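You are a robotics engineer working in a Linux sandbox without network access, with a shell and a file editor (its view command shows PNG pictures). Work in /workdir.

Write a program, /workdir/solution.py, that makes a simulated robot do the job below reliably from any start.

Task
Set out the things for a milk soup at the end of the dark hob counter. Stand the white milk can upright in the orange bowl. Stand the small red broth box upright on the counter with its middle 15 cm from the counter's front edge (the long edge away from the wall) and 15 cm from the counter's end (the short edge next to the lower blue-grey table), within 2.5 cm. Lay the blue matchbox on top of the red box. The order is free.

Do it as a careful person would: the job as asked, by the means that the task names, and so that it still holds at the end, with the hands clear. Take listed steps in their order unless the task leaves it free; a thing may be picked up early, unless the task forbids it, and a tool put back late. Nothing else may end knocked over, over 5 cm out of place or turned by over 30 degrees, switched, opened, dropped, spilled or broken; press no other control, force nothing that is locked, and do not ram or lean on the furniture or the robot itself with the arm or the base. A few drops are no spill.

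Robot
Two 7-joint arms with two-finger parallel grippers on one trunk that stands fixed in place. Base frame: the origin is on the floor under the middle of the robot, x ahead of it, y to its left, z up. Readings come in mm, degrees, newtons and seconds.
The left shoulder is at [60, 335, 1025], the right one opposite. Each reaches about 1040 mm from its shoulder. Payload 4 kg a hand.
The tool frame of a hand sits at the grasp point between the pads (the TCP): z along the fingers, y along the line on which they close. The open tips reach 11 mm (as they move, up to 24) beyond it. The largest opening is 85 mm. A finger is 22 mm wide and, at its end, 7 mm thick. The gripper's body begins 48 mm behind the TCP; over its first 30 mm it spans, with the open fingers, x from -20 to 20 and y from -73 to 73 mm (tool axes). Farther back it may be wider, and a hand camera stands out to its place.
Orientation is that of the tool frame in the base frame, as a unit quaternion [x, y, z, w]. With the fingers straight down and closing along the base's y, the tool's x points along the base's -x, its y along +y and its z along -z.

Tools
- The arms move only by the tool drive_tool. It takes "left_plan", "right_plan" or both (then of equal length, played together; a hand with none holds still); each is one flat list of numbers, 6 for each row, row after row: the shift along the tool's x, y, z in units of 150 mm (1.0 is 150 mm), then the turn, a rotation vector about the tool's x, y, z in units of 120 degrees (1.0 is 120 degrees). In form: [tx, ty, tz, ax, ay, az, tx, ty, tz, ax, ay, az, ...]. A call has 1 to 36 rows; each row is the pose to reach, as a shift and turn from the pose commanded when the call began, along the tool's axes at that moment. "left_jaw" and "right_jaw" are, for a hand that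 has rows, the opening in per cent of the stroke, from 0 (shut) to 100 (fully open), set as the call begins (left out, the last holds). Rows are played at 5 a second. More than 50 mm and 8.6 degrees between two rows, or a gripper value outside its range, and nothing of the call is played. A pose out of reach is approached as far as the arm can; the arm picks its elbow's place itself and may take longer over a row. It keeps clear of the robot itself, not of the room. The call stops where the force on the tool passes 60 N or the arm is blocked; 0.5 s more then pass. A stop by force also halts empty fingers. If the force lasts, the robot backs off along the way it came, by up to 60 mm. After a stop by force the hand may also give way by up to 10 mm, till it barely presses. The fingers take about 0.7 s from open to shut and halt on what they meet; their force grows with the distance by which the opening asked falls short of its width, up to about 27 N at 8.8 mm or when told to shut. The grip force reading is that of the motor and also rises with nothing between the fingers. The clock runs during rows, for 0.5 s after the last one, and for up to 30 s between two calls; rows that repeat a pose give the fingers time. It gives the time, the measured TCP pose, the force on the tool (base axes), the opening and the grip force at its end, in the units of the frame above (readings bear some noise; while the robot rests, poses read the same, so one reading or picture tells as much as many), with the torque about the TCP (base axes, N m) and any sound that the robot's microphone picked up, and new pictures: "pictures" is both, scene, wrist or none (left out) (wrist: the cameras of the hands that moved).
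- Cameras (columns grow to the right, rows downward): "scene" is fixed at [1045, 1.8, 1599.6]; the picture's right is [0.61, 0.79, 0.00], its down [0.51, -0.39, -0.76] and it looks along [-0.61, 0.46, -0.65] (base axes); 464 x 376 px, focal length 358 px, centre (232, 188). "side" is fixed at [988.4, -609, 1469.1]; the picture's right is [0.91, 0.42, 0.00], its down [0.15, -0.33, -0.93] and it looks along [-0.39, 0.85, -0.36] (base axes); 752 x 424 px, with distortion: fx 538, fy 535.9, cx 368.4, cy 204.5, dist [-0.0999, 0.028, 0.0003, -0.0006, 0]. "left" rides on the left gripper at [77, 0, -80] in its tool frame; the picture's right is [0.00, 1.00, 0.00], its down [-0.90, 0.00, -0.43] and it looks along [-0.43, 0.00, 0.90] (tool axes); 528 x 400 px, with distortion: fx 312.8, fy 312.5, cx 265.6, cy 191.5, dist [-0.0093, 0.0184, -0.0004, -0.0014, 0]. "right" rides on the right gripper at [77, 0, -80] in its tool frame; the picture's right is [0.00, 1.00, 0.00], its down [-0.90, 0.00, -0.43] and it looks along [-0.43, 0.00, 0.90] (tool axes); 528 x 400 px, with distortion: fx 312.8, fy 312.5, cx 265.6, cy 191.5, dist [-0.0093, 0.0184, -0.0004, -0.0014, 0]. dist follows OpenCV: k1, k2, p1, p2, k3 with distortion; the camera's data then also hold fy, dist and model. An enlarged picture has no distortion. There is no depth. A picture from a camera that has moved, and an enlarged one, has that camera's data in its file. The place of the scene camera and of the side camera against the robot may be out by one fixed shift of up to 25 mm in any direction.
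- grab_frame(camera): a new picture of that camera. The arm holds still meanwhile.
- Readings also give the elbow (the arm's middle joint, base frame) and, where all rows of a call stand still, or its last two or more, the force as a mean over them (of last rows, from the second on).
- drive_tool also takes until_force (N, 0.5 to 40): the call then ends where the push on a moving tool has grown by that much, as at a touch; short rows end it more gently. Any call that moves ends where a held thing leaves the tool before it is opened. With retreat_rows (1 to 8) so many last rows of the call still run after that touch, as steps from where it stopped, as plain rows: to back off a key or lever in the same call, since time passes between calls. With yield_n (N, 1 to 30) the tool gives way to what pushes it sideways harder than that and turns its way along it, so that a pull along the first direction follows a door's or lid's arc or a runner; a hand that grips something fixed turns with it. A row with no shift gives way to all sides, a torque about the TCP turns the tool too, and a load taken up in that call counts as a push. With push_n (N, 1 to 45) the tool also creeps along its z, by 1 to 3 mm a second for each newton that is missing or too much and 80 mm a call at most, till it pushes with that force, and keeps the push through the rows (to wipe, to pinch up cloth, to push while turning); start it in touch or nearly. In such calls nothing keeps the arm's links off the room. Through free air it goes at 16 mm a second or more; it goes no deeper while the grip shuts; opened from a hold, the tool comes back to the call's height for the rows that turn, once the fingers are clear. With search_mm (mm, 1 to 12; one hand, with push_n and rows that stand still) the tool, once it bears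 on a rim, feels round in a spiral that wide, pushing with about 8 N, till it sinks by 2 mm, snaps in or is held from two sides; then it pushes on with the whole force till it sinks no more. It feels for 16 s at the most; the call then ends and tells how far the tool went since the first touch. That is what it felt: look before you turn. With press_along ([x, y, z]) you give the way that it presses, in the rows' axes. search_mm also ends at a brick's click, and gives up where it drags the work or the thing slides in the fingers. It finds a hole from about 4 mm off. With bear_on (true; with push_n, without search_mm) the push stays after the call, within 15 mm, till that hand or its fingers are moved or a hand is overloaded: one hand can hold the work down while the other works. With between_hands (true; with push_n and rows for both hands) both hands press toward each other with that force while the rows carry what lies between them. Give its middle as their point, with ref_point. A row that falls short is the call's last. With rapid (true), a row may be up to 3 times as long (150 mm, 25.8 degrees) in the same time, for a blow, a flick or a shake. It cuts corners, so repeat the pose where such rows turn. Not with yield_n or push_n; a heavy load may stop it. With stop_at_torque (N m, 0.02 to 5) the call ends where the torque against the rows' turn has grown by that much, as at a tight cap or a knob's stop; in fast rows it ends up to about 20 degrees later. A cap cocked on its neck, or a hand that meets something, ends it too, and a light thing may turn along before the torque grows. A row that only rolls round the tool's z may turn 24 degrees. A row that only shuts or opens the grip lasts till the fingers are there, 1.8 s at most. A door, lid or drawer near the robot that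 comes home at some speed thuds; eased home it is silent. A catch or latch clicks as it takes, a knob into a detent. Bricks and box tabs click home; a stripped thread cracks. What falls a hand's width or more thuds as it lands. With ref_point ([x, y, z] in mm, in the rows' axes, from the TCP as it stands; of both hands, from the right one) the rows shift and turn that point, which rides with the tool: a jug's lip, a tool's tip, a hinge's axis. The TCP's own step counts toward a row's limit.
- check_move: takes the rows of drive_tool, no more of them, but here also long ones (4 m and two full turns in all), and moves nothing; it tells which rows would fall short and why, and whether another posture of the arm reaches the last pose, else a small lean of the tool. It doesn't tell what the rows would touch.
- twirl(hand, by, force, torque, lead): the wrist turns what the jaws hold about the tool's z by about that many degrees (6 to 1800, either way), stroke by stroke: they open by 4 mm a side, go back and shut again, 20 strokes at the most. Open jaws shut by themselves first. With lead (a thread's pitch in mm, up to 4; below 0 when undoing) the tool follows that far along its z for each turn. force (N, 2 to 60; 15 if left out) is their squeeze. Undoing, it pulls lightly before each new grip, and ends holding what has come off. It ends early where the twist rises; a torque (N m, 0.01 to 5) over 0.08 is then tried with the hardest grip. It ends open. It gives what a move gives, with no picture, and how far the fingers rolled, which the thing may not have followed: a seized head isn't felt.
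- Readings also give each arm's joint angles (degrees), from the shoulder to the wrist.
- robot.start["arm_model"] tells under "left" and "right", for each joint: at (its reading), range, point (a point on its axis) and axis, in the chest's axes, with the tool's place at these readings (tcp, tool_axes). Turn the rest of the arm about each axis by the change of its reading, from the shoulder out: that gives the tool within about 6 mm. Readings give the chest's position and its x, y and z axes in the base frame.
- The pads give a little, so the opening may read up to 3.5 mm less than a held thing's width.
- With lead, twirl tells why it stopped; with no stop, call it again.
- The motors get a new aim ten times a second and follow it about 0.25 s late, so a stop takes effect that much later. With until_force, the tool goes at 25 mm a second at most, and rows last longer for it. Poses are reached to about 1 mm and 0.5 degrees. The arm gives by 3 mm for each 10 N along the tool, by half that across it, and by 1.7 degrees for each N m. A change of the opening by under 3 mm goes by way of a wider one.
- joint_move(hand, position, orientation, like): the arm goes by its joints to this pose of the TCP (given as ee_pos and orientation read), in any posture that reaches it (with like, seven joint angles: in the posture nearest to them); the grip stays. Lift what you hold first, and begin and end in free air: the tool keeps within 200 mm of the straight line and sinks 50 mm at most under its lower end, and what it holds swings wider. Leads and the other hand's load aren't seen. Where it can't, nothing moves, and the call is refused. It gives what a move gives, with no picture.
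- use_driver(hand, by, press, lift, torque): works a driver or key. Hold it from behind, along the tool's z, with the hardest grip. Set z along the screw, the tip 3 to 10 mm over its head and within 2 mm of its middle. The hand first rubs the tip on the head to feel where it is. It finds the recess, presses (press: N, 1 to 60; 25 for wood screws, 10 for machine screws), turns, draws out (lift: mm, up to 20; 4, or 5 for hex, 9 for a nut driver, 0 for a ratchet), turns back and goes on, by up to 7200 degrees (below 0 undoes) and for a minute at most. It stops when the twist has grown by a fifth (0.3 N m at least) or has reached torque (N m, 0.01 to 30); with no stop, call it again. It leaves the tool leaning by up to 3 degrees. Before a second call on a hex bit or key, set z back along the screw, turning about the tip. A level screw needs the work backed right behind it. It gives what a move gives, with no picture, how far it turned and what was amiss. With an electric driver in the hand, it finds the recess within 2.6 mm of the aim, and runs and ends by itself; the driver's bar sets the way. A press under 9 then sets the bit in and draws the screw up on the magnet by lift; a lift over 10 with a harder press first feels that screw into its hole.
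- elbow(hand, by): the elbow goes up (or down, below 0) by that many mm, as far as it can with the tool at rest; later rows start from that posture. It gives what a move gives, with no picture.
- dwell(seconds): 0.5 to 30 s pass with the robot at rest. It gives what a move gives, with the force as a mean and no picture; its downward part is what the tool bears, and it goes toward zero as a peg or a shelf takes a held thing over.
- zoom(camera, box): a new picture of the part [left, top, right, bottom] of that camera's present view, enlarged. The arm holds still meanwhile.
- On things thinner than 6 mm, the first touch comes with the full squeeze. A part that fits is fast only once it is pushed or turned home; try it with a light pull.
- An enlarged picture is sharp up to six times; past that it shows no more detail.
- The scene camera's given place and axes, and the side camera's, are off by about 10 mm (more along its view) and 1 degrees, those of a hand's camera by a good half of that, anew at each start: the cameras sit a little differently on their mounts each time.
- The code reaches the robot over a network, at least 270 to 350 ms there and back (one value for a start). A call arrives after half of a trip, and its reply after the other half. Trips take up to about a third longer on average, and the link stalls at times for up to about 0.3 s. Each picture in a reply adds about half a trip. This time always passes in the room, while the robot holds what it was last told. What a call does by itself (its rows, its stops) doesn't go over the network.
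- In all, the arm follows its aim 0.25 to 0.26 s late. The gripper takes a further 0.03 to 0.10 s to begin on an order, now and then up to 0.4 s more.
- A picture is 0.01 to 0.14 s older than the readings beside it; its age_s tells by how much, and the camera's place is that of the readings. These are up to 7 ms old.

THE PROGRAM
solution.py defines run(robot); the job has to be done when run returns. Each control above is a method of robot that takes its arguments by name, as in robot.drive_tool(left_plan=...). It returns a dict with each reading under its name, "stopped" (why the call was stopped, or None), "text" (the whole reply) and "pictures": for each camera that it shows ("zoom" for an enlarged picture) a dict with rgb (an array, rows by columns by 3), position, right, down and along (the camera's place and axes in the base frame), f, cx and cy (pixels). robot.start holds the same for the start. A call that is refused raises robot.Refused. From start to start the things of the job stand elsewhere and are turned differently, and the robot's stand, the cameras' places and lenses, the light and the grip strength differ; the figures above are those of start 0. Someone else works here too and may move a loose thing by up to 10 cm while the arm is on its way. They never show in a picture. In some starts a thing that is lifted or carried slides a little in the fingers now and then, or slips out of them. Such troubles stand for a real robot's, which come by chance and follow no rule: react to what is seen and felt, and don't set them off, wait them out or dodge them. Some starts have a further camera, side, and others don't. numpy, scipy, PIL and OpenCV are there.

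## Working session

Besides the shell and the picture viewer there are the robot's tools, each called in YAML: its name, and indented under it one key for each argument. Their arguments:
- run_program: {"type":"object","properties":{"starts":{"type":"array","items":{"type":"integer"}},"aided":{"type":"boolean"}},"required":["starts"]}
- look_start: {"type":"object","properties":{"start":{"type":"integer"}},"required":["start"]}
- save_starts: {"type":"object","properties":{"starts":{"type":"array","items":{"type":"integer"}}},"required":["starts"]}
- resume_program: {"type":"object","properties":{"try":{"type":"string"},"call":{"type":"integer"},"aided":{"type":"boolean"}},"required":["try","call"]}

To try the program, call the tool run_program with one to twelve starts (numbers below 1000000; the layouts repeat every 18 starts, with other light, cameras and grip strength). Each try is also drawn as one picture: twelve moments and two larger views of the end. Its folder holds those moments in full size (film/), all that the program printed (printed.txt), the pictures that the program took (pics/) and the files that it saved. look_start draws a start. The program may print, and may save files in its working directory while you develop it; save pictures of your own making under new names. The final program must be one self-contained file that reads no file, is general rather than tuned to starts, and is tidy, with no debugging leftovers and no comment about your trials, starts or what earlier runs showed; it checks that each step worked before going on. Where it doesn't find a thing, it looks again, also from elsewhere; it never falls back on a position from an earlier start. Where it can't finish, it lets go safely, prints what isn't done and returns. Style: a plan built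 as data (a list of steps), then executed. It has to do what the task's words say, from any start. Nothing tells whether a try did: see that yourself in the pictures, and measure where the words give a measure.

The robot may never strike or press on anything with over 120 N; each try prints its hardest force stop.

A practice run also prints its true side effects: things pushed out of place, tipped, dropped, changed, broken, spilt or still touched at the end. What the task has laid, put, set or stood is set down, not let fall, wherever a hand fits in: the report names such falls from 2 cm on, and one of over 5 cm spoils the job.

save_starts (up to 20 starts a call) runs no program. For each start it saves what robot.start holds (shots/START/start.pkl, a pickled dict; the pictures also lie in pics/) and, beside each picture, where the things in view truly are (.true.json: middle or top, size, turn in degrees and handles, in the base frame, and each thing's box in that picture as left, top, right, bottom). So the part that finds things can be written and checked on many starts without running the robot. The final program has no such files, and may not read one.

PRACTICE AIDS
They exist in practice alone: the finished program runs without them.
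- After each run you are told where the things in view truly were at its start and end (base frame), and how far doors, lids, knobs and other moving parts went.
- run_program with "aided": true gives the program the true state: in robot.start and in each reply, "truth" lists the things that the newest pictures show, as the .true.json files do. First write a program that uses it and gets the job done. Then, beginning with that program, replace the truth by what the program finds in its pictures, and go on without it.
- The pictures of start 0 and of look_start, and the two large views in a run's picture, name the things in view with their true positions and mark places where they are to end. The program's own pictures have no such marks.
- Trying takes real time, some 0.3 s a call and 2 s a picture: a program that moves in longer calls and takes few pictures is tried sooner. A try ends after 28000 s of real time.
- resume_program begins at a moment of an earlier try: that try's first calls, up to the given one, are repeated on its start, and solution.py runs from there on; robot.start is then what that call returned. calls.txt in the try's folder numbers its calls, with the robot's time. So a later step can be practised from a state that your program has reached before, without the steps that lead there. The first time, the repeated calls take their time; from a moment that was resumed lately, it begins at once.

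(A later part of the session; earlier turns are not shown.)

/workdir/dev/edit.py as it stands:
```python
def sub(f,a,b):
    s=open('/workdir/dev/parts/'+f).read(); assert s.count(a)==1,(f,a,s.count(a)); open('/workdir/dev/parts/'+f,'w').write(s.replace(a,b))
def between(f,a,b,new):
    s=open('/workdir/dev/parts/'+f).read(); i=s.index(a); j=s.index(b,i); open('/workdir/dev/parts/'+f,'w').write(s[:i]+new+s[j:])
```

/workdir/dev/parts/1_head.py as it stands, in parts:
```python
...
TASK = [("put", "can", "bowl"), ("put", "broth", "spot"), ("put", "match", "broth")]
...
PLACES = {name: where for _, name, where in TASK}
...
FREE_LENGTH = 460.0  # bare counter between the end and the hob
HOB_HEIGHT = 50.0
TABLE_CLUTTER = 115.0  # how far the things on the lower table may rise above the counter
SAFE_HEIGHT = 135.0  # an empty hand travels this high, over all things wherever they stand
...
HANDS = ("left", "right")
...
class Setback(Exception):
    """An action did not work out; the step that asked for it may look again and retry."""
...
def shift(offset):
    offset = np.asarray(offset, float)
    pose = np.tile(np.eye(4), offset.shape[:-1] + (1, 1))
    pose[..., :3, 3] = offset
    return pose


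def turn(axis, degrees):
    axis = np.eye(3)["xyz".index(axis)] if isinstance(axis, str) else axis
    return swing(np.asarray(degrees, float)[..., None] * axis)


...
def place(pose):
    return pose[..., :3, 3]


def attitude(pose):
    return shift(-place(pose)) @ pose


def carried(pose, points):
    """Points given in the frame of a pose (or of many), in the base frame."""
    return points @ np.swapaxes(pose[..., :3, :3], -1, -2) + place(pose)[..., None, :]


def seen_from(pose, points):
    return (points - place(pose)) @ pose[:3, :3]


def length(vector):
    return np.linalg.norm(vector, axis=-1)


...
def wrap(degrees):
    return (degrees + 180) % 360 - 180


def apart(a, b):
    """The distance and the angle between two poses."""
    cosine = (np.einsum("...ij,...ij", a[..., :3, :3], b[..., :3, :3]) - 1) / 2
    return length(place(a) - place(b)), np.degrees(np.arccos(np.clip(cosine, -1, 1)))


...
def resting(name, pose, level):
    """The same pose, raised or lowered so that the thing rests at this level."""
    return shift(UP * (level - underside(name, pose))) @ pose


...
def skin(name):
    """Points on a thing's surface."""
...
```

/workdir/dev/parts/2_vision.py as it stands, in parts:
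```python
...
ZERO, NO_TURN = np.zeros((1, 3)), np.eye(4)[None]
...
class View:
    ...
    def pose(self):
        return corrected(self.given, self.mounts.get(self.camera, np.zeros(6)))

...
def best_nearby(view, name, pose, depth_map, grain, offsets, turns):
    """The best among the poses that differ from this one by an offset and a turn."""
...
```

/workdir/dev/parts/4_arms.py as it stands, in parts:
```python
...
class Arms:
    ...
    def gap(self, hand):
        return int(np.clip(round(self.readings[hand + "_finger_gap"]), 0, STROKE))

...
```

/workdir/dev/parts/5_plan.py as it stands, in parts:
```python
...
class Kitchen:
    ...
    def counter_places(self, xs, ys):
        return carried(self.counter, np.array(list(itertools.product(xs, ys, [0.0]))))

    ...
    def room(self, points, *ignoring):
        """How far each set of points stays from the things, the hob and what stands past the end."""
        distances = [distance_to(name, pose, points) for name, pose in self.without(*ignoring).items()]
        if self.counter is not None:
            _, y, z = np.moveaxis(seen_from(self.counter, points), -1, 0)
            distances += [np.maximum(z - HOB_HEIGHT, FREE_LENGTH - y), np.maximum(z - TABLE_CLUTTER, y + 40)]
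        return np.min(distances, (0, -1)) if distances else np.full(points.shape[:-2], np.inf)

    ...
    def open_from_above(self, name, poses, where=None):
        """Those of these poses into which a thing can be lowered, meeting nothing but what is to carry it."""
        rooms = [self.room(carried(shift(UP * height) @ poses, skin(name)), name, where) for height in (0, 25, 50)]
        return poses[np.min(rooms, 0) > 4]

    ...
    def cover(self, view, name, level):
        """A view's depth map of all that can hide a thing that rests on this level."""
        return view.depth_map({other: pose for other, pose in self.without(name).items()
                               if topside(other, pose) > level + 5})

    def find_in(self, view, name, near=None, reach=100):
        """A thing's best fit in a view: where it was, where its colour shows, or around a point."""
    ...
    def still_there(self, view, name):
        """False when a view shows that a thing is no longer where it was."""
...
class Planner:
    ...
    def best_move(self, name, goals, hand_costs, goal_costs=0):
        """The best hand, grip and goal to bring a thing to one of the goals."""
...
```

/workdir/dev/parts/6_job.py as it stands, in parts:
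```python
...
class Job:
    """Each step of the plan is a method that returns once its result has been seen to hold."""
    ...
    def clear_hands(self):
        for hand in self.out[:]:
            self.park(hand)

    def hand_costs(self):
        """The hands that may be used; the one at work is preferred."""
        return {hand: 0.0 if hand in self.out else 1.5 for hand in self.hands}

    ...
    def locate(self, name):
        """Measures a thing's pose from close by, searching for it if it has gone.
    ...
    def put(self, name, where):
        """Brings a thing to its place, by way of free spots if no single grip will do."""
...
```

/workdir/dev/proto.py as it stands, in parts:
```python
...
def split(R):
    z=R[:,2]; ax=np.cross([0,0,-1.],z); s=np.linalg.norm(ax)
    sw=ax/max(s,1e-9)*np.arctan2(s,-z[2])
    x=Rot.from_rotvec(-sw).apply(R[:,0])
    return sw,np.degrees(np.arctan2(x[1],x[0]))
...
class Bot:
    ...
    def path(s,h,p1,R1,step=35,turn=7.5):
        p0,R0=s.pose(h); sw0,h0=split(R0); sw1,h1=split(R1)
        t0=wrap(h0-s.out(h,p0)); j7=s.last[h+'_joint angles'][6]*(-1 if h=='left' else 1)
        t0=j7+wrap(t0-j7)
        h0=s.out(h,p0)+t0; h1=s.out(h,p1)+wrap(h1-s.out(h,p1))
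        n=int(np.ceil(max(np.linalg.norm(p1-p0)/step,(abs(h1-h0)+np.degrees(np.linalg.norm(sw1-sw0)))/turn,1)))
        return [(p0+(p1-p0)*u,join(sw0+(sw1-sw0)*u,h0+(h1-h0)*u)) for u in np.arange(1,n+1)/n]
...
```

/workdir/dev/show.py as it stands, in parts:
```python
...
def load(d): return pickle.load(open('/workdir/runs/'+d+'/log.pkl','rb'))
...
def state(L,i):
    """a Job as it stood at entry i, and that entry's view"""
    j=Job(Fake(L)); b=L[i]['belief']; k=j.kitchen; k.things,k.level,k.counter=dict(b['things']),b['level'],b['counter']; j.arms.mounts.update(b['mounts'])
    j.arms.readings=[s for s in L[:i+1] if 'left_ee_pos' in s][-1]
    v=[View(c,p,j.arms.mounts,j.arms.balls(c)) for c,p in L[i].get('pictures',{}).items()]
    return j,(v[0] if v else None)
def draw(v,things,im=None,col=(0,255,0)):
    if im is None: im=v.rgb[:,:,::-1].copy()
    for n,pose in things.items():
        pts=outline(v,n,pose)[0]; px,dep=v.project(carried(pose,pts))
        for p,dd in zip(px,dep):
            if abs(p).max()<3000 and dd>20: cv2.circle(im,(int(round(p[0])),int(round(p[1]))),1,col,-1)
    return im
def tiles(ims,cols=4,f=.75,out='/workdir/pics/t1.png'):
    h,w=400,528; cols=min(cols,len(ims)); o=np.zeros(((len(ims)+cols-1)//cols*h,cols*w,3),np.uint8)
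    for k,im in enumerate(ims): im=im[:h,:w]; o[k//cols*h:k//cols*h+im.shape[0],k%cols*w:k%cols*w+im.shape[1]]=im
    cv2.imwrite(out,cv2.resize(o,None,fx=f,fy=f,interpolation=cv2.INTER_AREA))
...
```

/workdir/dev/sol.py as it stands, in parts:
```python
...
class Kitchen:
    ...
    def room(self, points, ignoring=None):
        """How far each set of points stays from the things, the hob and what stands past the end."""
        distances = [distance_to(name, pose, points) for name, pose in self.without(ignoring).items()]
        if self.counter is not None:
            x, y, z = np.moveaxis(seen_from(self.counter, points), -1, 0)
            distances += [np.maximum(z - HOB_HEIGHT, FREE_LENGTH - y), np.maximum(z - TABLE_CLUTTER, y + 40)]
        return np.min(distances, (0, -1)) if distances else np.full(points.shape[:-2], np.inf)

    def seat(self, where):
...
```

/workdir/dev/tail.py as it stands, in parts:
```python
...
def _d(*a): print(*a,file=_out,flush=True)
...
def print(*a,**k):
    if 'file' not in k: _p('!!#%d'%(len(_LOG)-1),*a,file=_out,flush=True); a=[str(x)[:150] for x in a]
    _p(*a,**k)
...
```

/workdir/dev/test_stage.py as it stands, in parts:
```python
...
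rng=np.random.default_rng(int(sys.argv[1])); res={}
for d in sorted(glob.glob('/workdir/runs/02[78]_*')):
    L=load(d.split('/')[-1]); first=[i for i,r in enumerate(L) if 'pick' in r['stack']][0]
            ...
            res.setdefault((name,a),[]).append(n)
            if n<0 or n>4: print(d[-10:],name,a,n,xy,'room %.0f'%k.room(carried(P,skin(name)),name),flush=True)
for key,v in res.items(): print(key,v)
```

View /workdir/pics/t1.png

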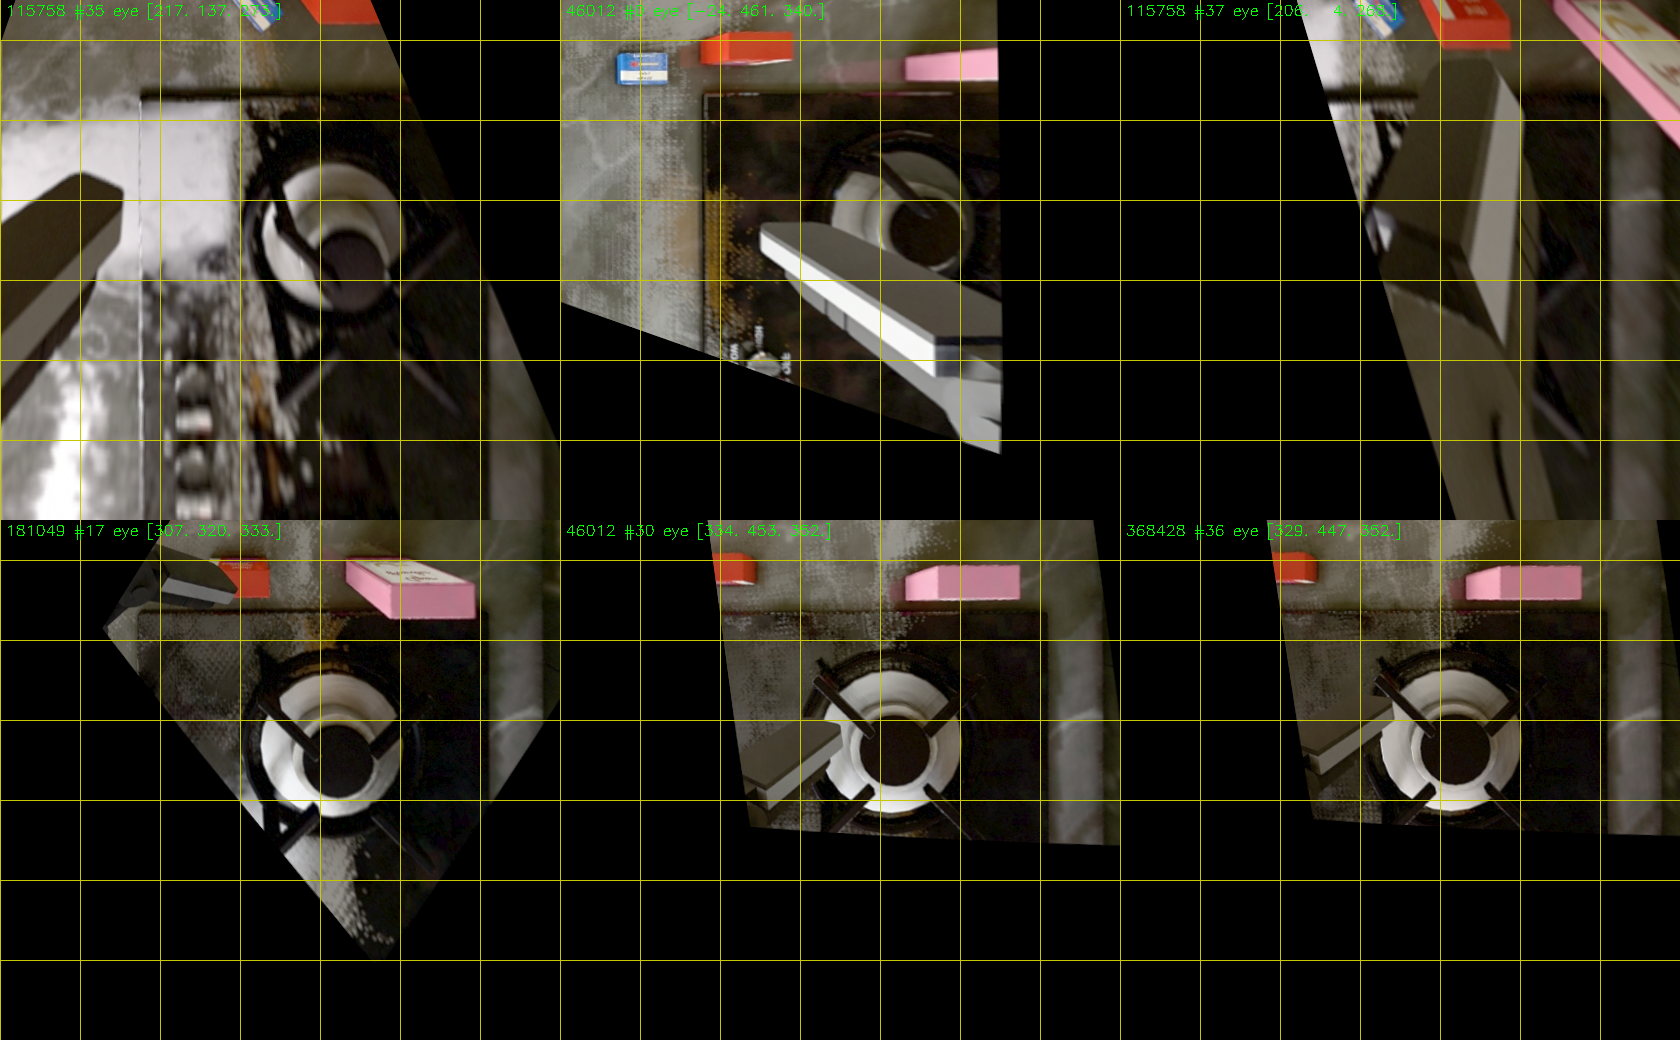

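```bash
cd /workdir/dev && python - <<'E'
from edit import *
sub('1_head.py','''HOB_HEIGHT = 50.0
''','''# The hob's plate, burners and knobs: where each begins, from the front edge and from the end, and its height.
HOB_PARTS = [(172, FREE_LENGTH, 8), (280, 490, 50), (205, 750, 30)]
''')
sub('5_plan.py','''            _, y, z = np.moveaxis(seen_from(self.counter, points), -1, 0)
            distances += [np.maximum(z - HOB_HEIGHT, FREE_LENGTH - y), np.maximum(z - TABLE_CLUTTER, y + 40)]
''','''            x, y, z = np.moveaxis(seen_from(self.counter, points), -1, 0)
            distances += [np.max([front - x, side - y, z - height], 0) for front, side, height in HOB_PARTS]
            distances.append(np.maximum(z - TABLE_CLUTTER, y + 40))
''')
E
cd /workdir && cat > dev/moves.py <<'E'
"""real displacements of untouched things in aided logs"""
import sys; sys.path.insert(0,'/workdir/dev')
from show import *
np.set_printoptions(precision=0,suppress=True,linewidth=220)
for d in sorted(glob.glob('runs/0*_start*')):
    if d[5:8]<sys.argv[1]: continue
    try: L=load(d[5:])
    except Exception: continue
    if not L[0].get('truth'): continue
    top=[t for t in L[0]['truth'] if 'end top' in t['name']][0]; C=shift(top['top'])@turn('z',top['yaw']+180)@shift((-290,-230,0))
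    last={}; held=set()
    for i,r in enumerate(L):
        for h in HANDS:
            if r.get(h+'_finger_force',0)>10 and r[h+'_finger_gap']>10:
                for n,(p,_) in last.items():
                    if length(p-r[h+'_ee_pos'])<70: held.add(n)
        for t in r.get('truth') or []:
            n=t['name']
            if 'centre' not in t or 'knob' in n: continue
            p=np.array(t['centre'])
            if n in last and n not in held and length(p-last[n][0])>15:
                print(d[5:],'#%d'%i,n[:12],seen_from(C,last[n][0]),'->',seen_from(C,p),'dist %.0f turn %.0f'%(length(p-last[n][0]),wrap(t.get('yaw',0)-last[n][1])),r['stack'][-4:-1])
            if not any(r.get(h+'_finger_force',0)>10 and r[h+'_finger_gap']>10 for h in HANDS) and 'left_ee_pos' in r and 'locate' in r['stack']: held.discard(n)
            last[n]=(p,t.get('yaw',0))
E
timeout 570 python dev/moves.py 010 | cut -c1-170
```

```text
010_start12 #57 evaporated m [521. 263.  50.] -> [566. 316.  50.] dist 70 turn 3 ['transfer', 'pick', 'travel']
010_start14 #87 broth cube b [268. 374.  25.] -> [217. 376.  25.] dist 51 turn -2 ['transfer', 'pick', 'move']
010_start15 #59 evaporated m [518.  47.  50.] -> [587.  71.  50.] dist 73 turn 1 ['transfer', 'pick', 'travel']
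010_start17 #102 safety match [ 62. 345.   8.] -> [ 72. 276.   8.] dist 70 turn -10 ['transfer', 'pick', 'move']
010_start4 #68 evaporated m [530. 289.  50.] -> [519. 219.  50.] dist 71 turn -9 ['transfer', 'pick', 'travel']
011_start1001 #78 evaporated m [531. 173.  50.] -> [619. 163.  50.] dist 89 turn 1 ['transfer', 'pick', 'travel']
011_start2012 #54 broth cube b [268. 374.  25.] -> [348. 339.  25.] dist 87 turn -1 ['transfer', 'pick', 'travel']
011_start6006 #61 evaporated m [521. 263.  50.] -> [473. 283.  50.] dist 52 turn -1 ['transfer', 'pick', 'travel']
012_start12005 #57 evaporated m [489. 181.  50.] -> [507.  89.  50.] dist 94 turn -3 ['transfer', 'pick', 'travel']
012_start14002 #64 melamine bow [293. 200.  31.] -> [200. 250.  31.] dist 106 turn 17 ['_bring', 'set_jaws', 'move']
012_start15006 #67 melamine bow [364. 106.  31.] -> [282. 106.  31.] dist 82 turn -122 ['_bring', 'set_jaws', 'move']
012_start17007 #57 evaporated m [518.  47.  50.] -> [608.  77.  50.] dist 95 turn -3 ['transfer', 'pick', 'travel']
013_start11008 #73 evaporated m [567.  90.  50.] -> [622. 112.  50.] dist 59 turn 0 ['transfer', 'pick', 'travel']
013_start17002 #83 broth cube b [369. 341.  25.] -> [388. 292.  25.] dist 53 turn 6 ['transfer', 'pick', 'travel']
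013_start17007 #57 evaporated m [518.  47.  50.] -> [558. 131.  50.] dist 93 turn -3 ['transfer', 'pick', 'travel']
015_start19012 #59 evaporated m [530. 289.  50.] -> [596. 287.  50.] dist 66 turn -1 ['transfer', 'pick', 'travel']
015_start21003 #83 broth cube b [357. 362.  25.] -> [315. 403.  25.] dist 59 turn -3 ['transfer', 'pick', 'move']
015_start22002 #101 safety match [140. 363.   8.] -> [214. 415.   8.] dist 90 turn -4 ['transfer', 'pick', 'move']
015_start22013 #79 broth cube b [230. 372.  25.] -> [326. 377.  25.] dist 96 turn 1 ['transfer', 'pick', 'move']
015_start23005 #82 broth cube b [414. 339.  25.] -> [493. 399.  25.] dist 99 turn 1 ['transfer', 'pick', 'move']
021_start694124 #58 evaporated m [404.  52.  50.] -> [498.  60.  50.] dist 94 turn 0 ['transfer', 'pick', 'travel']
021_start694124 #81 melamine bow [301. 200.  31.] -> [219. 254.  31.] dist 98 turn -12 ['transfer', 'bring_over', 'travel']
021_start694124 #83 melamine bow [219. 254.  31.] -> [196. 262.  31.] dist 24 turn -16 ['locate', 'look', 'travel']
021_start694124 #92 melamine bow [198. 264.  31.] -> [510.  66.  31.] dist 370 turn -37 ['recover', 'bring_over', 'travel']
022_start31003 #69 evaporated m [515.  86.  50.] -> [603.  74.  50.] dist 89 turn 4 ['load_onto', 'pick', 'travel']
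022_start36015 #88 melamine bow [293. 213.  41.] -> [295. 193.  49.] dist 22 turn -4 ['g', 'lower', 'move']
022_start36015 #90 melamine bow [295. 193.  49.] -> [293. 223.  31.] dist 35 turn 6 ['recover', '_bring', 'bring_over']
022_start694124 #89 broth cube b [297. 324.  25.] -> [243. 385.  25.] dist 81 turn 2 ['transfer', 'pick', 'move']
023_start41003 #63 safety match [ 62. 345.   8.] -> [ 40. 300.   8.] dist 50 turn 1 ['transfer', 'pick', 'move']
023_start44001 #67 evaporated m [507. 268.  50.] -> [427. 309.  50.] dist 90 turn -3 ['load_onto', 'pick', 'travel']
023_start45002 #77 melamine bow [333. 135.  31.] -> [342. 156.  31.] dist 23 turn -4 ['_bring', 'set_jaws', 'move']
023_start46007 #64 evaporated m [489. 181.  50.] -> [411. 215.  50.] dist 85 turn 0 ['load_onto', 'pick', 'travel']
023_start47011 #133 safety match [168. 297.   8.] -> [215. 254.   8.] dist 64 turn 3 ['load_onto', 'pick', 'move']
023_start48004 #64 evaporated m [444.  88.  50.] -> [488.  53.  50.] dist 56 turn 2 ['load_onto', 'pick', 'travel']
023_start48004 #87 melamine bow [293. 200.  31.] -> [176. 214.  31.] dist 118 turn 8 ['_bring', 'set_jaws', 'move']
023_start48004 #133 evaporated m [176. 217.  54.] -> [170. 202.  80.] dist 31 turn 0 ['transfer', '_bring', 'bring_over']
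023_start48004 #133 melamine bow [176. 215.  31.] -> [172. 203.  46.] dist 20 turn -3 ['transfer', '_bring', 'bring_over']
023_start48004 #137 melamine bow [172. 205.  46.] -> [183. 230.  31.] dist 31 turn 4 ['let_go', 'set_jaws', 'move']
023_start48004 #155 evaporated m [184. 230.  54.] -> [178. 216.  69.] dist 21 turn 4 ['transfer', '_bring', 'bring_over']
023_start48004 #155 melamine bow [183. 230.  31.] -> [182. 229.  48.] dist 17 turn -5 ['transfer', '_bring', 'bring_over']
023_start48004 #183 evaporated m [177. 212.  60.] -> [174. 218.  40.] dist 21 turn -12 ['load_onto', '_bring', 'bring_over']
023_start48004 #183 melamine bow [184. 238.  49.] -> [199. 255.  49.] dist 23 turn -15 ['load_onto', '_bring', 'bring_over']
023_start49014 #84 evaporated m [632.  90.  50.] -> [610. 173.  50.] dist 86 turn 4 ['load_onto', 'pick', 'travel']
025_start42017 #210 broth cube b [298. 415.  25.] -> [335. 325.  25.] dist 97 turn -4 ['transfer', 'pick', 'move']
025_start45013 #110 broth cube b [259. 311.  25.] -> [254. 401.  25.] dist 90 turn 5 ['transfer', 'pick', 'move']
025_start46006 #113 safety match [139. 352.   8.] -> [ 81. 349.   8.] dist 58 turn 5 ['load_onto', 'pick', 'move']
025_start48004 #76 melamine bow [293. 200.  31.] -> [166. 128.  31.] dist 146 turn -4 ['_bring', 'set_jaws', 'move']
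025_start48009 #71 evaporated m [598.  90.  50.] -> [569. 185.  50.] dist 99 turn -4 ['load_onto', 'pick', 'travel']
025_start48009 #95 melamine bow [375.  81.  31.] -> [444.  14.  31.] dist 96 turn 34 ['_bring', 'set_jaws', 'move']
026_start46013 #62 evaporated m [536. 203.  50.] -> [483. 250.  50.] dist 71 turn -4 ['load_onto', 'pick', 'travel']
026_start48004 #76 melamine bow [293. 200.  31.] -> [224. 154.  35.] dist 83 turn 46 ['_bring', 'set_jaws', 'move']
026_start48009 #71 evaporated m [598.  90.  50.] -> [626. 135.  50.] dist 53 turn 2 ['load_onto', 'pick', 'travel']
026_start48009 #95 melamine bow [375.  81.  31.] -> [313.  94.  31.] dist 63 turn 11 ['_bring', 'set_jaws', 'move']
026_start48014 #78 melamine bow [301. 200.  31.] -> [242. 269.  31.] dist 91 turn 15 ['_bring', 'set_jaws', 'move']
026_start48014 #78 broth cube b [297. 324.  25.] -> [299. 344.  25.] dist 20 turn -29 ['_bring', 'set_jaws', 'move']
026_start50001 #77 melamine bow [294. 223.  31.] -> [264. 137.  31.] dist 91 turn 32 ['_bring', 'set_jaws', 'move']
026_start50008 #75 melamine bow [343. 223.  31.] -> [354. 232.  49.] dist 23 turn 48 ['_bring', 'set_jaws', 'move']
026_start51003 #76 melamine bow [345. 102.  31.] -> [-190.  146. -819.] dist 1005 turn -102 ['_bring', 'set_jaws', 'move']
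026_start51003 #228 broth cube b [192. 399.  25.] -> [142. 359.  25.] dist 64 turn 4 ['transfer', 'pick', 'move']
027_start156836 #62 evaporated m [533. 166.  50.] -> [490.  92.  50.] dist 86 turn 2 ['load_onto', 'pick', 'travel']
027_start181049 #89 broth cube b [298. 415.  25.] -> [200. 399.  25.] dist 99 turn 1 ['transfer', 'pick', 'move']
027_start368428 #68 evaporated m [530. 289.  50.] -> [599. 315.  50.] dist 74 turn -1 ['load_onto', 'pick', 'travel']
027_start369757 #92 broth cube b [414. 339.  25.] -> [405. 280.  25.] dist 60 turn -6 ['transfer', 'pick', 'travel']
027_start99006 #88 broth cube b [257. 378.  25.] -> [252. 300.  25.] dist 78 turn -6 ['transfer', 'pick', 'travel']
028_start115230 #64 evaporated m [521. 263.  50.] -> [513. 203.  50.] dist 61 turn -4 ['load_onto', 'pick', 'travel']
028_start447767 #64 evaporated m [489. 181.  50.] -> [573. 205.  50.] dist 87 turn -2 ['load_onto', 'pick', 'travel']
028_start456023 #70 evaporated m [531. 173.  50.] -> [499. 224.  50.] dist 60 turn 3 ['load_onto', 'pick', 'travel']
028_start717345 #63 evaporated m [507. 268.  50.] -> [443. 282.  50.] dist 66 turn -2 ['load_onto', 'pick', 'travel']
029_start115230 #64 evaporated m [521. 263.  50.] -> [462. 183.  50.] dist 99 turn 2 ['load_onto', 'pick', 'travel']
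029_start41003 #85 evaporated m [489. 181.  50.] -> [435. 196.  50.] dist 56 turn -1 ['load_onto', 'pick', 'travel']
029_start43002 #73 broth cube b [404. 321.  25.] -> [381. 236.  25.] dist 88 turn 0 ['transfer', 'pick', 'move']
029_start451797 #72 evaporated m [518.  47.  50.] -> [587.  92.  50.] dist 82 turn -4 ['load_onto', 'pick', 'travel']
030_start46012 #113 safety match [100. 435.   8.] -> [112. 494.   8.] dist 60 turn -15 ['load_onto', 'pick', 'move']
030_start53006 #138 broth cube b [155. 149.  25.] -> [ 95. 192.  25.] dist 74 turn 0 ['transfer', 'pick', 'move']
```

```bash
cd /workdir && cat > dev/test_moved.py <<'E'
"""does the planner find a way after a thing has been moved by 50-100 mm? (no robot)"""
import sys,time; sys.path.insert(0,'/workdir/dev')
from show import *
np.set_printoptions(precision=0,suppress=True,linewidth=200)
rng=np.random.default_rng(int(sys.argv[1])); res={}; N=int(sys.argv[2]); names=sys.argv[3].split(',')
def solve(j,name,where):
    k=j.kitchen; moves=[]
    j.locate=lambda n:None
    def transfer(n,m,w=None):
        if not m: raise Setback('no way '+n)
        moves.append((n,m,k.things[n])); k.things[n]=m.goal; j.out=[m.hand]; j.set_by_hand.add(n)
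    j.transfer=transfer; j.put(name,where); return moves
for d in sorted(glob.glob('/workdir/runs/02[78]_*')):
    L=load(d.split('/')[-1]); first=[i for i,r in enumerate(L) if 'pick' in r['stack']][0]; done=False
    j0,_=state(L,first); before={}
    for _,n,w in TASK: before[n]=(dict(j0.kitchen.things),set(j0.set_by_hand)); solve(j0,n,w)
    for moved in names:
        name='can' if moved=='bowl' else moved
        for _ in range(N):
            j,_=state(L,first); k=j.kitchen; k.things=dict(before[name][0]); j.set_by_hand=set(before[name][1]); j.out=[]; O=k.things[moved]
            while True:
                P=shift(place(O)+turn('z',rng.uniform(0,360))[:3,0]*rng.uniform(50,100))@turn('z',rng.uniform(-15,15))@attitude(O)
                pts=carried(P,skin(moved)); c=seen_from(k.counter,pts)
                if c[:,:2].min()>5 and c[:,0].max()<668 and k.room(pts,moved)>4: break
            k.things[moved]=P; room=k.room(pts,moved); n=0
            try:
                for _,a,w in TASK[[t[1] for t in TASK].index(name):] if moved=='bowl' else [(0,name,PLACES[name])]:
                    mv=solve(j,a,w); n+=len(mv)-1
            except Setback as e:
                print(int(d.split('start')[-1])%18,moved,seen_from(k.counter,place(P)),'room %.0f'%room,e,flush=True); n=-1
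            res.setdefault(moved,[]).append(n)
for key,v in res.items(): print(key,Counter(v))
E
(timeout 570 python dev/test_moved.py 1 20 can,match > /tmp/s1.txt 2>&1 &  timeout 570 python dev/test_moved.py 2 10 broth,bowl > /tmp/s2.txt 2>&1; wait); cat /tmp/s1.txt /tmp/s2.txt
```

```text
can Counter({0: 360})
match Counter({0: 359, 1: 1})
5 bowl [160. 230.  31.] room 105 something else is in the place of the red broth box
5 bowl [114. 211.  31.] room 119 something else is in the place of the red broth box
5 bowl [129. 244.  31.] room 89 something else is in the place of the blue matchbox
7 bowl [222. 173.  31.] room 38 something else is in the place of the red broth box
7 bowl [247. 146.  31.] room 65 something else is in the place of the blue matchbox
8 bowl [224. 178.  31.] room 62 something else is in the place of the red broth box
8 bowl [206. 161.  31.] room 83 something else is in the place of the red broth box
8 bowl [245. 191.  31.] room 46 something else is in the place of the blue matchbox
8 bowl [250. 170.  31.] room 66 something else is in the place of the blue matchbox
14 bowl [223. 185.  31.] room 100 something else is in the place of the red broth box
14 bowl [232. 167.  31.] room 117 something else is in the place of the red broth box
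14 bowl [216. 154.  31.] room 119 something else is in the place of the red broth box
14 bowl [234. 157.  31.] room 122 something else is in the place of the red broth box
13 bowl [199. 158.  31.] room 54 something else is in the place of the red broth box
13 bowl [205. 169.  31.] room 47 something else is in the place of the red broth box
13 bowl [231. 127.  31.] room 88 something else is in the place of the red broth box
15 bowl [228. 166.  31.] room 109 something else is in the place of the red broth box
16 bowl [195. 193.  31.] room 46 something else is in the place of the red broth box
16 bowl [238. 181.  31.] room 58 something else is in the place of the red broth box
broth Counter({0: 180})
bowl Counter({0: 160, -1: 19, 1: 1})
```

```bash
cd /workdir/dev && python - <<'E'
from edit import *
sub('1_head.py','(280, 490, 50)','(280, 490, 65)')
s=open('hook_all.py').read()
s+='''
# 54, 55, 56: matchbox on the strip before the hob / at the hob's side; broth box at the hob's side
if _MODE in (54,55,56):
    def _mess2(self):
        k=self.kitchen; rs=np.random.RandomState(_S)
        name,xs,ys={54:('match',(70,105,135),(500,530)),55:('match',(200,260,320),(428,)),56:('broth',(200,260,330,380),(425,438))}[_MODE]
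        self.locate(name); old=k.things[name]
        G=np.array([resting(name,shift(q)@turn('z',h),k.level) for q in k.counter_places(xs,ys) for h in range(0,360,30)])
        G=k.open_from_above(name,G); m=self.planner.best_move(name,G,self.hand_costs(),rs.rand(len(G))*15)
        self.transfer(name,m); self.set_by_hand.clear(); self.clear_hands(); k.things[name]=old; _d('---- messed',name,seen_from(k.counter,place(m.goal)))
    Job.mess=_mess2
'''
open('hook_all.py','w').write(s)
E
cd /workdir; dev/build.sh dev dev/hook_all.py
```

```text
1717 solution.py
```

run_program:
  starts: [54004,54005,54000,54011,55001,55008,56003,56007,56012]
  aided: true

```text
start 54004: the program ran to its end; ended at 538 s after 179 calls; force stops 0; side effects: none; picture: runs/031_start54004/film.png
truly, at the start (base frame, mm): evaporated milk can middle [860.0, 89.0, 950.0], turned 43.0 degrees; melamine bowl middle [673.0, 23.0, 931.0], turned -44.0 degrees; broth cube box middle [541.0, 214.0, 925.0], turned 180.0 degrees; hob counter end top top [620.0, 30.0, 900.0], turned 180.0 degrees; safety match box middle [430.0, 235.0, 908.0], turned 180.0 degrees; far hob right knob middle [570.0, 591.0, 917.0], turned to 0.0 degrees (shut 0.0, open 160.0); far hob left knob middle [570.0, 688.0, 917.0], turned to 0.0 degrees (shut 0.0, open 160.0); agar powder box middle [800.0, 235.0, 950.0], turned 180.0 degrees
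truly, at the end (base frame, mm): evaporated milk can middle [672.0, 23.0, 954.0], turned 86.0 degrees; melamine bowl middle [673.0, 23.0, 931.0], turned -44.0 degrees; broth cube box middle [482.0, -45.0, 925.0], turned 135.0 degrees; hob counter end top top [620.0, 30.0, 900.0], turned 180.0 degrees; safety match box middle [482.0, -45.0, 958.0], turned 136.0 degrees; far hob right knob middle [570.0, 591.0, 917.0], turned to 0.0 degrees (shut 0.0, open 160.0); far hob left knob middle [570.0, 688.0, 917.0], turned to 0.0 degrees (shut 0.0, open 160.0); utensil caddy middle [430.0, -570.0, 790.0], turned 180.0 degrees; mesh food cover middle [740.0, -630.0, 868.0], turned 180.0 degrees
truly, parts that move: far hob right knob turns from 0 (shut) to 160 (open) degrees: 0 at the start, 0 to 0 on the way, 0 at the end; far hob left knob turns from 0 (shut) to 160 (open) degrees: 0 at the start, 0 to 0 on the way, 0 at the end
Setback in put can bowl: the white milk can has moved
Done: the can stands in the bowl, the broth box on its spot and the matchbox lies on top.

start 54005: the program ran to its end; ended at 497 s after 168 calls; force stops 0; side effects: none; picture: runs/031_start54005/film.png
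truly, at the start (base frame, mm): evaporated milk can middle [916.0, -47.0, 950.0], turned 112.0 degrees; melamine bowl middle [547.0, 46.0, 931.0], turned 102.0 degrees; broth cube box middle [678.0, 165.0, 925.0], turned 180.0 degrees; hob counter end top top [670.0, -20.0, 900.0], turned 180.0 degrees; safety match box middle [480.0, 165.0, 908.0], turned 180.0 degrees
truly, at the end (base frame, mm): evaporated milk can middle [549.0, 46.0, 954.0], turned 128.0 degrees; melamine bowl middle [548.0, 46.0, 931.0], turned 102.0 degrees; broth cube box middle [532.0, -99.0, 925.0], turned 135.0 degrees; hob counter end top top [670.0, -20.0, 900.0], turned 180.0 degrees; safety match box middle [531.0, -99.0, 958.0], turned -45.0 degrees; far hob right knob middle [620.0, 541.0, 917.0], turned to 0.0 degrees (shut 0.0, open 160.0); far hob left knob middle [620.0, 638.0, 917.0], turned to 0.0 degrees (shut 0.0, open 160.0); utensil caddy middle [480.0, -620.0, 790.0], turned 180.0 degrees
truly, parts that move: far hob right knob turns from 0 (shut) to 160 (open) degrees: 0 at the start, 0 to 0 on the way, 0 at the end; far hob left knob turns from 0 (shut) to 160 (open) degrees: 0 at the start, 0 to 0 on the way, 0 at the end
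Done: the can stands in the bowl, the broth box on its spot and the matchbox lies on top.

start 54000: the program ran to its end; ended at 556 s after 185 calls; force stops 0; side effects: none; picture: runs/031_start54000/film.png
truly, at the start (base frame, mm): evaporated milk can middle [864.0, 567.0, 950.0], turned -55.0 degrees; melamine bowl middle [710.0, 434.0, 931.0], turned -79.0 degrees; broth cube box middle [539.0, 569.0, 925.0], turned -135.0 degrees; hob counter end top top [523.0, 424.0, 900.0], turned -135.0 degrees; safety match box middle [462.0, 525.0, 908.0], turned -85.0 degrees
truly, at the end (base frame, mm): evaporated milk can middle [710.0, 433.0, 954.0], turned -100.0 degrees; melamine bowl middle [710.0, 433.0, 931.0], turned -79.0 degrees; broth cube box middle [483.0, 268.0, 925.0], turned 164.0 degrees; hob counter end top top [523.0, 424.0, 900.0], turned -135.0 degrees; safety match box middle [484.0, 267.0, 958.0], turned -15.0 degrees; agar powder box middle [645.0, 716.0, 950.0], turned -135.0 degrees; wok turner middle [681.0, 747.0, 1492.0], turned -45.0 degrees
truly, parts that move: far hob right knob turns from 0 (shut) to 160 (open) degrees: 0 at the start, 0 to 0 on the way, 0 at the end; far hob left knob turns from 0 (shut) to 160 (open) degrees: 0 at the start, 0 to 0 on the way, 0 at the end
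Setback in put match broth: the blue matchbox has moved
Done: the can stands in the bowl, the broth box on its spot and the matchbox lies on top.

start 54011: the program ran to its end; ended at 514 s after 169 calls; force stops 0; side effects: none; picture: runs/031_start54011/film.png
truly, at the start (base frame, mm): evaporated milk can middle [861.0, -127.0, 950.0], turned -3.0 degrees; melamine bowl middle [652.0, -178.0, 931.0], turned -66.0 degrees; broth cube box middle [548.0, 28.0, 925.0], turned -180.0 degrees; hob counter end top top [620.0, -70.0, 900.0], turned -180.0 degrees; safety match box middle [397.0, 8.0, 908.0], turned 159.0 degrees
truly, at the end (base frame, mm): evaporated milk can middle [651.0, -176.0, 954.0], turned 42.0 degrees; melamine bowl middle [651.0, -176.0, 931.0], turned -66.0 degrees; broth cube box middle [484.0, -148.0, 925.0], turned -150.0 degrees; hob counter end top top [620.0, -70.0, 900.0], turned -180.0 degrees; safety match box middle [483.0, -147.0, 958.0], turned -149.0 degrees; far hob left knob middle [570.0, 588.0, 917.0], turned to 0.0 degrees (shut 0.0, open 160.0); far hob right knob middle [570.0, 492.0, 917.0], turned to 0.0 degrees (shut 0.0, open 160.0); utensil caddy middle [430.0, -670.0, 790.0], turned -180.0 degrees
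truly, parts that move: far hob right knob turns from 0 (shut) to 160 (open) degrees: 0 at the start, 0 to 0 on the way, 0 at the end; far hob left knob turns from 0 (shut) to 160 (open) degrees: 0 at the start, 0 to 0 on the way, 0 at the end
Done: the can stands in the bowl, the broth box on its spot and the matchbox lies on top.

start 55001: the program ran to its end; ended at 507 s after 168 calls; force stops 0; side effects: none; picture: runs/031_start55001/film.png
truly, at the start (base frame, mm): evaporated milk can middle [861.0, -127.0, 950.0], turned -3.0 degrees; melamine bowl middle [652.0, -178.0, 931.0], turned -66.0 degrees; broth cube box middle [548.0, 28.0, 925.0], turned 180.0 degrees; hob counter end top top [620.0, -70.0, 900.0], turned 180.0 degrees; safety match box middle [397.0, 8.0, 908.0], turned 159.0 degrees
truly, at the end (base frame, mm): evaporated milk can middle [651.0, -178.0, 954.0], turned -18.0 degrees; melamine bowl middle [652.0, -178.0, 931.0], turned -66.0 degrees; broth cube box middle [484.0, -148.0, 925.0], turned -150.0 degrees; hob counter end top top [620.0, -70.0, 900.0], turned 180.0 degrees; safety match box middle [482.0, -148.0, 958.0], turned -150.0 degrees; far hob left knob middle [570.0, 588.0, 917.0], turned to 0.0 degrees (shut 0.0, open 160.0); far hob right knob middle [570.0, 491.0, 917.0], turned to 0.0 degrees (shut 0.0, open 160.0); utensil caddy middle [430.0, -670.0, 790.0], turned 180.0 degrees
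truly, parts that move: far hob right knob turns from 0 (shut) to 160 (open) degrees: 0 at the start, 0 to 0 on the way, 0 at the end; far hob left knob turns from 0 (shut) to 160 (open) degrees: 0 at the start, 0 to 0 on the way, 0 at the end
Done: the can stands in the bowl, the broth box on its spot and the matchbox lies on top.

start 55008: the program ran to its end; ended at 506 s after 172 calls; force stops 0; side effects: none; picture: runs/031_start55008/film.png
truly, at the start (base frame, mm): evaporated milk can middle [864.0, 567.0, 950.0], turned -55.0 degrees; melamine bowl middle [710.0, 434.0, 931.0], turned -79.0 degrees; broth cube box middle [539.0, 569.0, 925.0], turned -135.0 degrees; hob counter end top top [523.0, 424.0, 900.0], turned -135.0 degrees; safety match box middle [462.0, 525.0, 908.0], turned -85.0 degrees
truly, at the end (base frame, mm): evaporated milk can middle [711.0, 434.0, 954.0], turned -100.0 degrees; melamine bowl middle [710.0, 434.0, 931.0], turned -79.0 degrees; broth cube box middle [483.0, 270.0, 925.0], turned 166.0 degrees; hob counter end top top [523.0, 424.0, 900.0], turned -135.0 degrees; safety match box middle [484.0, 271.0, 958.0], turned 166.0 degrees; agar powder box middle [645.0, 716.0, 950.0], turned -135.0 degrees; wok turner middle [681.0, 747.0, 1492.0], turned -45.0 degrees
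truly, parts that move: far hob right knob turns from 0 (shut) to 160 (open) degrees: 0 at the start, 0 to 0 on the way, 0 at the end
Done: the can stands in the bowl, the broth box on its spot and the matchbox lies on top.

start 56003: the program ran to its end; ended at 553 s after 190 calls; force stops 0; side effects: none; picture: runs/031_start56003/film.png
truly, at the start (base frame, mm): evaporated milk can middle [916.0, -47.0, 950.0], turned 112.0 degrees; melamine bowl middle [547.0, 46.0, 931.0], turned 102.0 degrees; broth cube box middle [678.0, 165.0, 925.0], turned 180.0 degrees; hob counter end top top [670.0, -20.0, 900.0], turned 180.0 degrees; safety match box middle [480.0, 165.0, 908.0], turned 180.0 degrees
truly, at the end (base frame, mm): evaporated milk can middle [548.0, 45.0, 954.0], turned 130.0 degrees; melamine bowl middle [547.0, 45.0, 931.0], turned 102.0 degrees; broth cube box middle [535.0, -97.0, 925.0], turned 120.0 degrees; hob counter end top top [670.0, -20.0, 900.0], turned 180.0 degrees; safety match box middle [533.0, -98.0, 958.0], turned 120.0 degrees; far hob right knob middle [620.0, 541.0, 917.0], turned to 0.0 degrees (shut 0.0, open 160.0); utensil caddy middle [480.0, -620.0, 790.0], turned 180.0 degrees
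truly, parts that move: far hob right knob turns from 0 (shut) to 160 (open) degrees: 0 at the start, 0 to 0 on the way, 0 at the end; far hob left knob turns from 0 (shut) to 160 (open) degrees: 0 at the start, 0 to 0 on the way, 0 at the end
Setback in put match broth: the red broth box has moved
Done: the can stands in the bowl, the broth box on its spot and the matchbox lies on top.

start 56007: the program ran to its end; ended at 530 s after 179 calls; force stops 0; side effects: none; picture: runs/031_start56007/film.png
truly, at the start (base frame, mm): evaporated milk can middle [887.0, 18.0, 950.0], turned -28.0 degrees; melamine bowl middle [725.0, -148.0, 931.0], turned -15.0 degrees; broth cube box middle [572.0, 149.0, 925.0], turned 180.0 degrees; hob counter end top top [670.0, -20.0, 900.0], turned 180.0 degrees; safety match box middle [455.0, 145.0, 908.0], turned 64.0 degrees
truly, at the end (base frame, mm): evaporated milk can middle [725.0, -150.0, 954.0], turned -87.0 degrees; melamine bowl middle [725.0, -149.0, 931.0], turned -15.0 degrees; broth cube box middle [534.0, -98.0, 925.0], turned 135.0 degrees; hob counter end top top [670.0, -20.0, 900.0], turned 180.0 degrees; safety match box middle [535.0, -97.0, 958.0], turned -45.0 degrees; utensil caddy middle [480.0, -620.0, 790.0], turned 180.0 degrees
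truly, parts that move: far hob right knob turns from 0 (shut) to 160 (open) degrees: 0 at the start, 0 to 0 on the way, 0 at the end; far hob left knob turns from 0 (shut) to 160 (open) degrees: 0 at the start, 0 to 0 on the way, 0 at the end
Setback in mess: the red broth box has moved
Done: the can stands in the bowl, the broth box on its spot and the matchbox lies on top.

start 56012: the program ran to its end; ended at 501 s after 169 calls; force stops 0; side effects: none; picture: runs/031_start56012/film.png
truly, at the start (base frame, mm): evaporated milk can middle [865.0, -31.0, 950.0], turned -102.0 degrees; melamine bowl middle [625.0, -54.0, 931.0], turned -113.0 degrees; broth cube box middle [598.0, 174.0, 925.0], turned 180.0 degrees; hob counter end top top [620.0, 30.0, 900.0], turned 180.0 degrees; safety match box middle [444.0, 146.0, 908.0], turned -143.0 degrees
truly, at the end (base frame, mm): evaporated milk can middle [625.0, -54.0, 954.0], turned -116.0 degrees; melamine bowl middle [625.0, -54.0, 931.0], turned -113.0 degrees; broth cube box middle [483.0, -49.0, 925.0], turned 135.0 degrees; hob counter end top top [620.0, 30.0, 900.0], turned 180.0 degrees; safety match box middle [483.0, -50.0, 958.0], turned 135.0 degrees; far hob right knob middle [570.0, 591.0, 917.0], turned to 0.0 degrees (shut 0.0, open 160.0); far hob left knob middle [570.0, 688.0, 917.0], turned to 0.0 degrees (shut 0.0, open 160.0); utensil caddy middle [430.0, -570.0, 790.0], turned 180.0 degrees; mesh food cover middle [740.0, -630.0, 868.0], turned 180.0 degrees
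truly, parts that move: far hob right knob turns from 0 (shut) to 160 (open) degrees: 0 at the start, 0 to 0 on the way, 0 at the end; far hob left knob turns from 0 (shut) to 160 (open) degrees: 0 at the start, 0 to 0 on the way, 0 at the end
Done: the can stands in the bowl, the broth box on its spot and the matchbox lies on top.
```

```bash
cd /workdir && cat > /tmp/dbg8.py <<'E'
import sys; sys.path.insert(0,'/workdir/dev')
from show import *
np.set_printoptions(precision=1,suppress=True,linewidth=200)
NM={'bowl':'melamine bowl','broth':'broth cube box'}
ims=[]; n=0
for d in sorted(glob.glob('/workdir/runs/02[789]_*')+glob.glob('/workdir/runs/03[01]_*')):
    L=load(d.split('/')[-1]); prev=None
    for i,r in enumerate(L):
        if not r.get('pictures') or 'load_onto' not in r.get('stack',[]): continue
        if 'scene' in r['pictures']: continue
        if not any('bring' in s for s in r['stack']): continue
        j,v=state(L,i); k=j.kitchen; name='bowl' if j.arms.gap(v.camera)>65 else 'broth'
        known=k.things[name]
        here=best_nearby(v,name,known,k.cover(v,name,k.level),2,ZERO,NO_TURN); ok=k.still_there(v,name); n+=1
        if not ok or (here.seen>.3 and here.match<.5):
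            fit=k.find_in(v,name,place(known),reach=0); t=[t for t in r['truth'] if t['name']==NM[name]]
            print(d[14:],i,name,ok,'here %.2f seen %.2f'%(here.match,here.seen),'fit %.2f seen %.2f off %.0f up %.1f'%(fit.match,fit.seen,apart(fit.pose,known)[0],fit.pose[2,2]) if fit.pose is not None else None,'true off',t and place(known)-t[0]['centre'])
            if not ok: ims.append(draw(v,{name:fit.pose},draw(v,{name:known}),(0,255,255)) if fit.pose is not None else draw(v,{name:known}))
print(n); tiles(ims,f=.9)
E
timeout 570 python /tmp/dbg8.py; grep -h "!!.*put match.*broth box has moved" runs/0{27,28,29,30,31}*/out.txt
```

```text
028_start445870 121 broth False here 0.43 seen 0.40 fit 0.29 seen 0.49 off 11 up 1.0 true off [-0.8 -0.5 -0.3]
028_start445870 144 broth True here 0.45 seen 0.46 fit 0.48 seen 0.46 off 0 up 1.0 true off [-0.8 -0.5 -0.3]
030_start52003 121 broth False here 0.50 seen 0.39 fit 0.45 seen 0.65 off 24 up 1.0 true off [-0.5  0.5 -0.1]
030_start53001 145 broth True here 0.44 seen 0.48 fit 0.50 seen 0.48 off 1 up 1.0 true off [-1.2  0.  -0.1]
030_start53006 196 broth True here 0.47 seen 0.31 fit 0.44 seen 0.32 off 9 up 1.0 true off [-0.5 -0.8  0. ]
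031_start55008 149 broth True here 0.46 seen 0.41 fit 0.51 seen 0.33 off 10 up 1.0 true off [ 0.2 -0.4  0. ]
031_start56003 141 broth True here 0.42 seen 0.35 fit 0.36 seen 0.23 off 8 up 1.0 true off [-1.   0.5  0.1]
183
!!#122 Setback in put match broth: the red broth box has moved
!!#122 Setback in put match broth: the red broth box has moved
!!#139 Setback in put match broth: the red broth box has moved
!!#141 Setback in put match broth: the red broth box has moved
```

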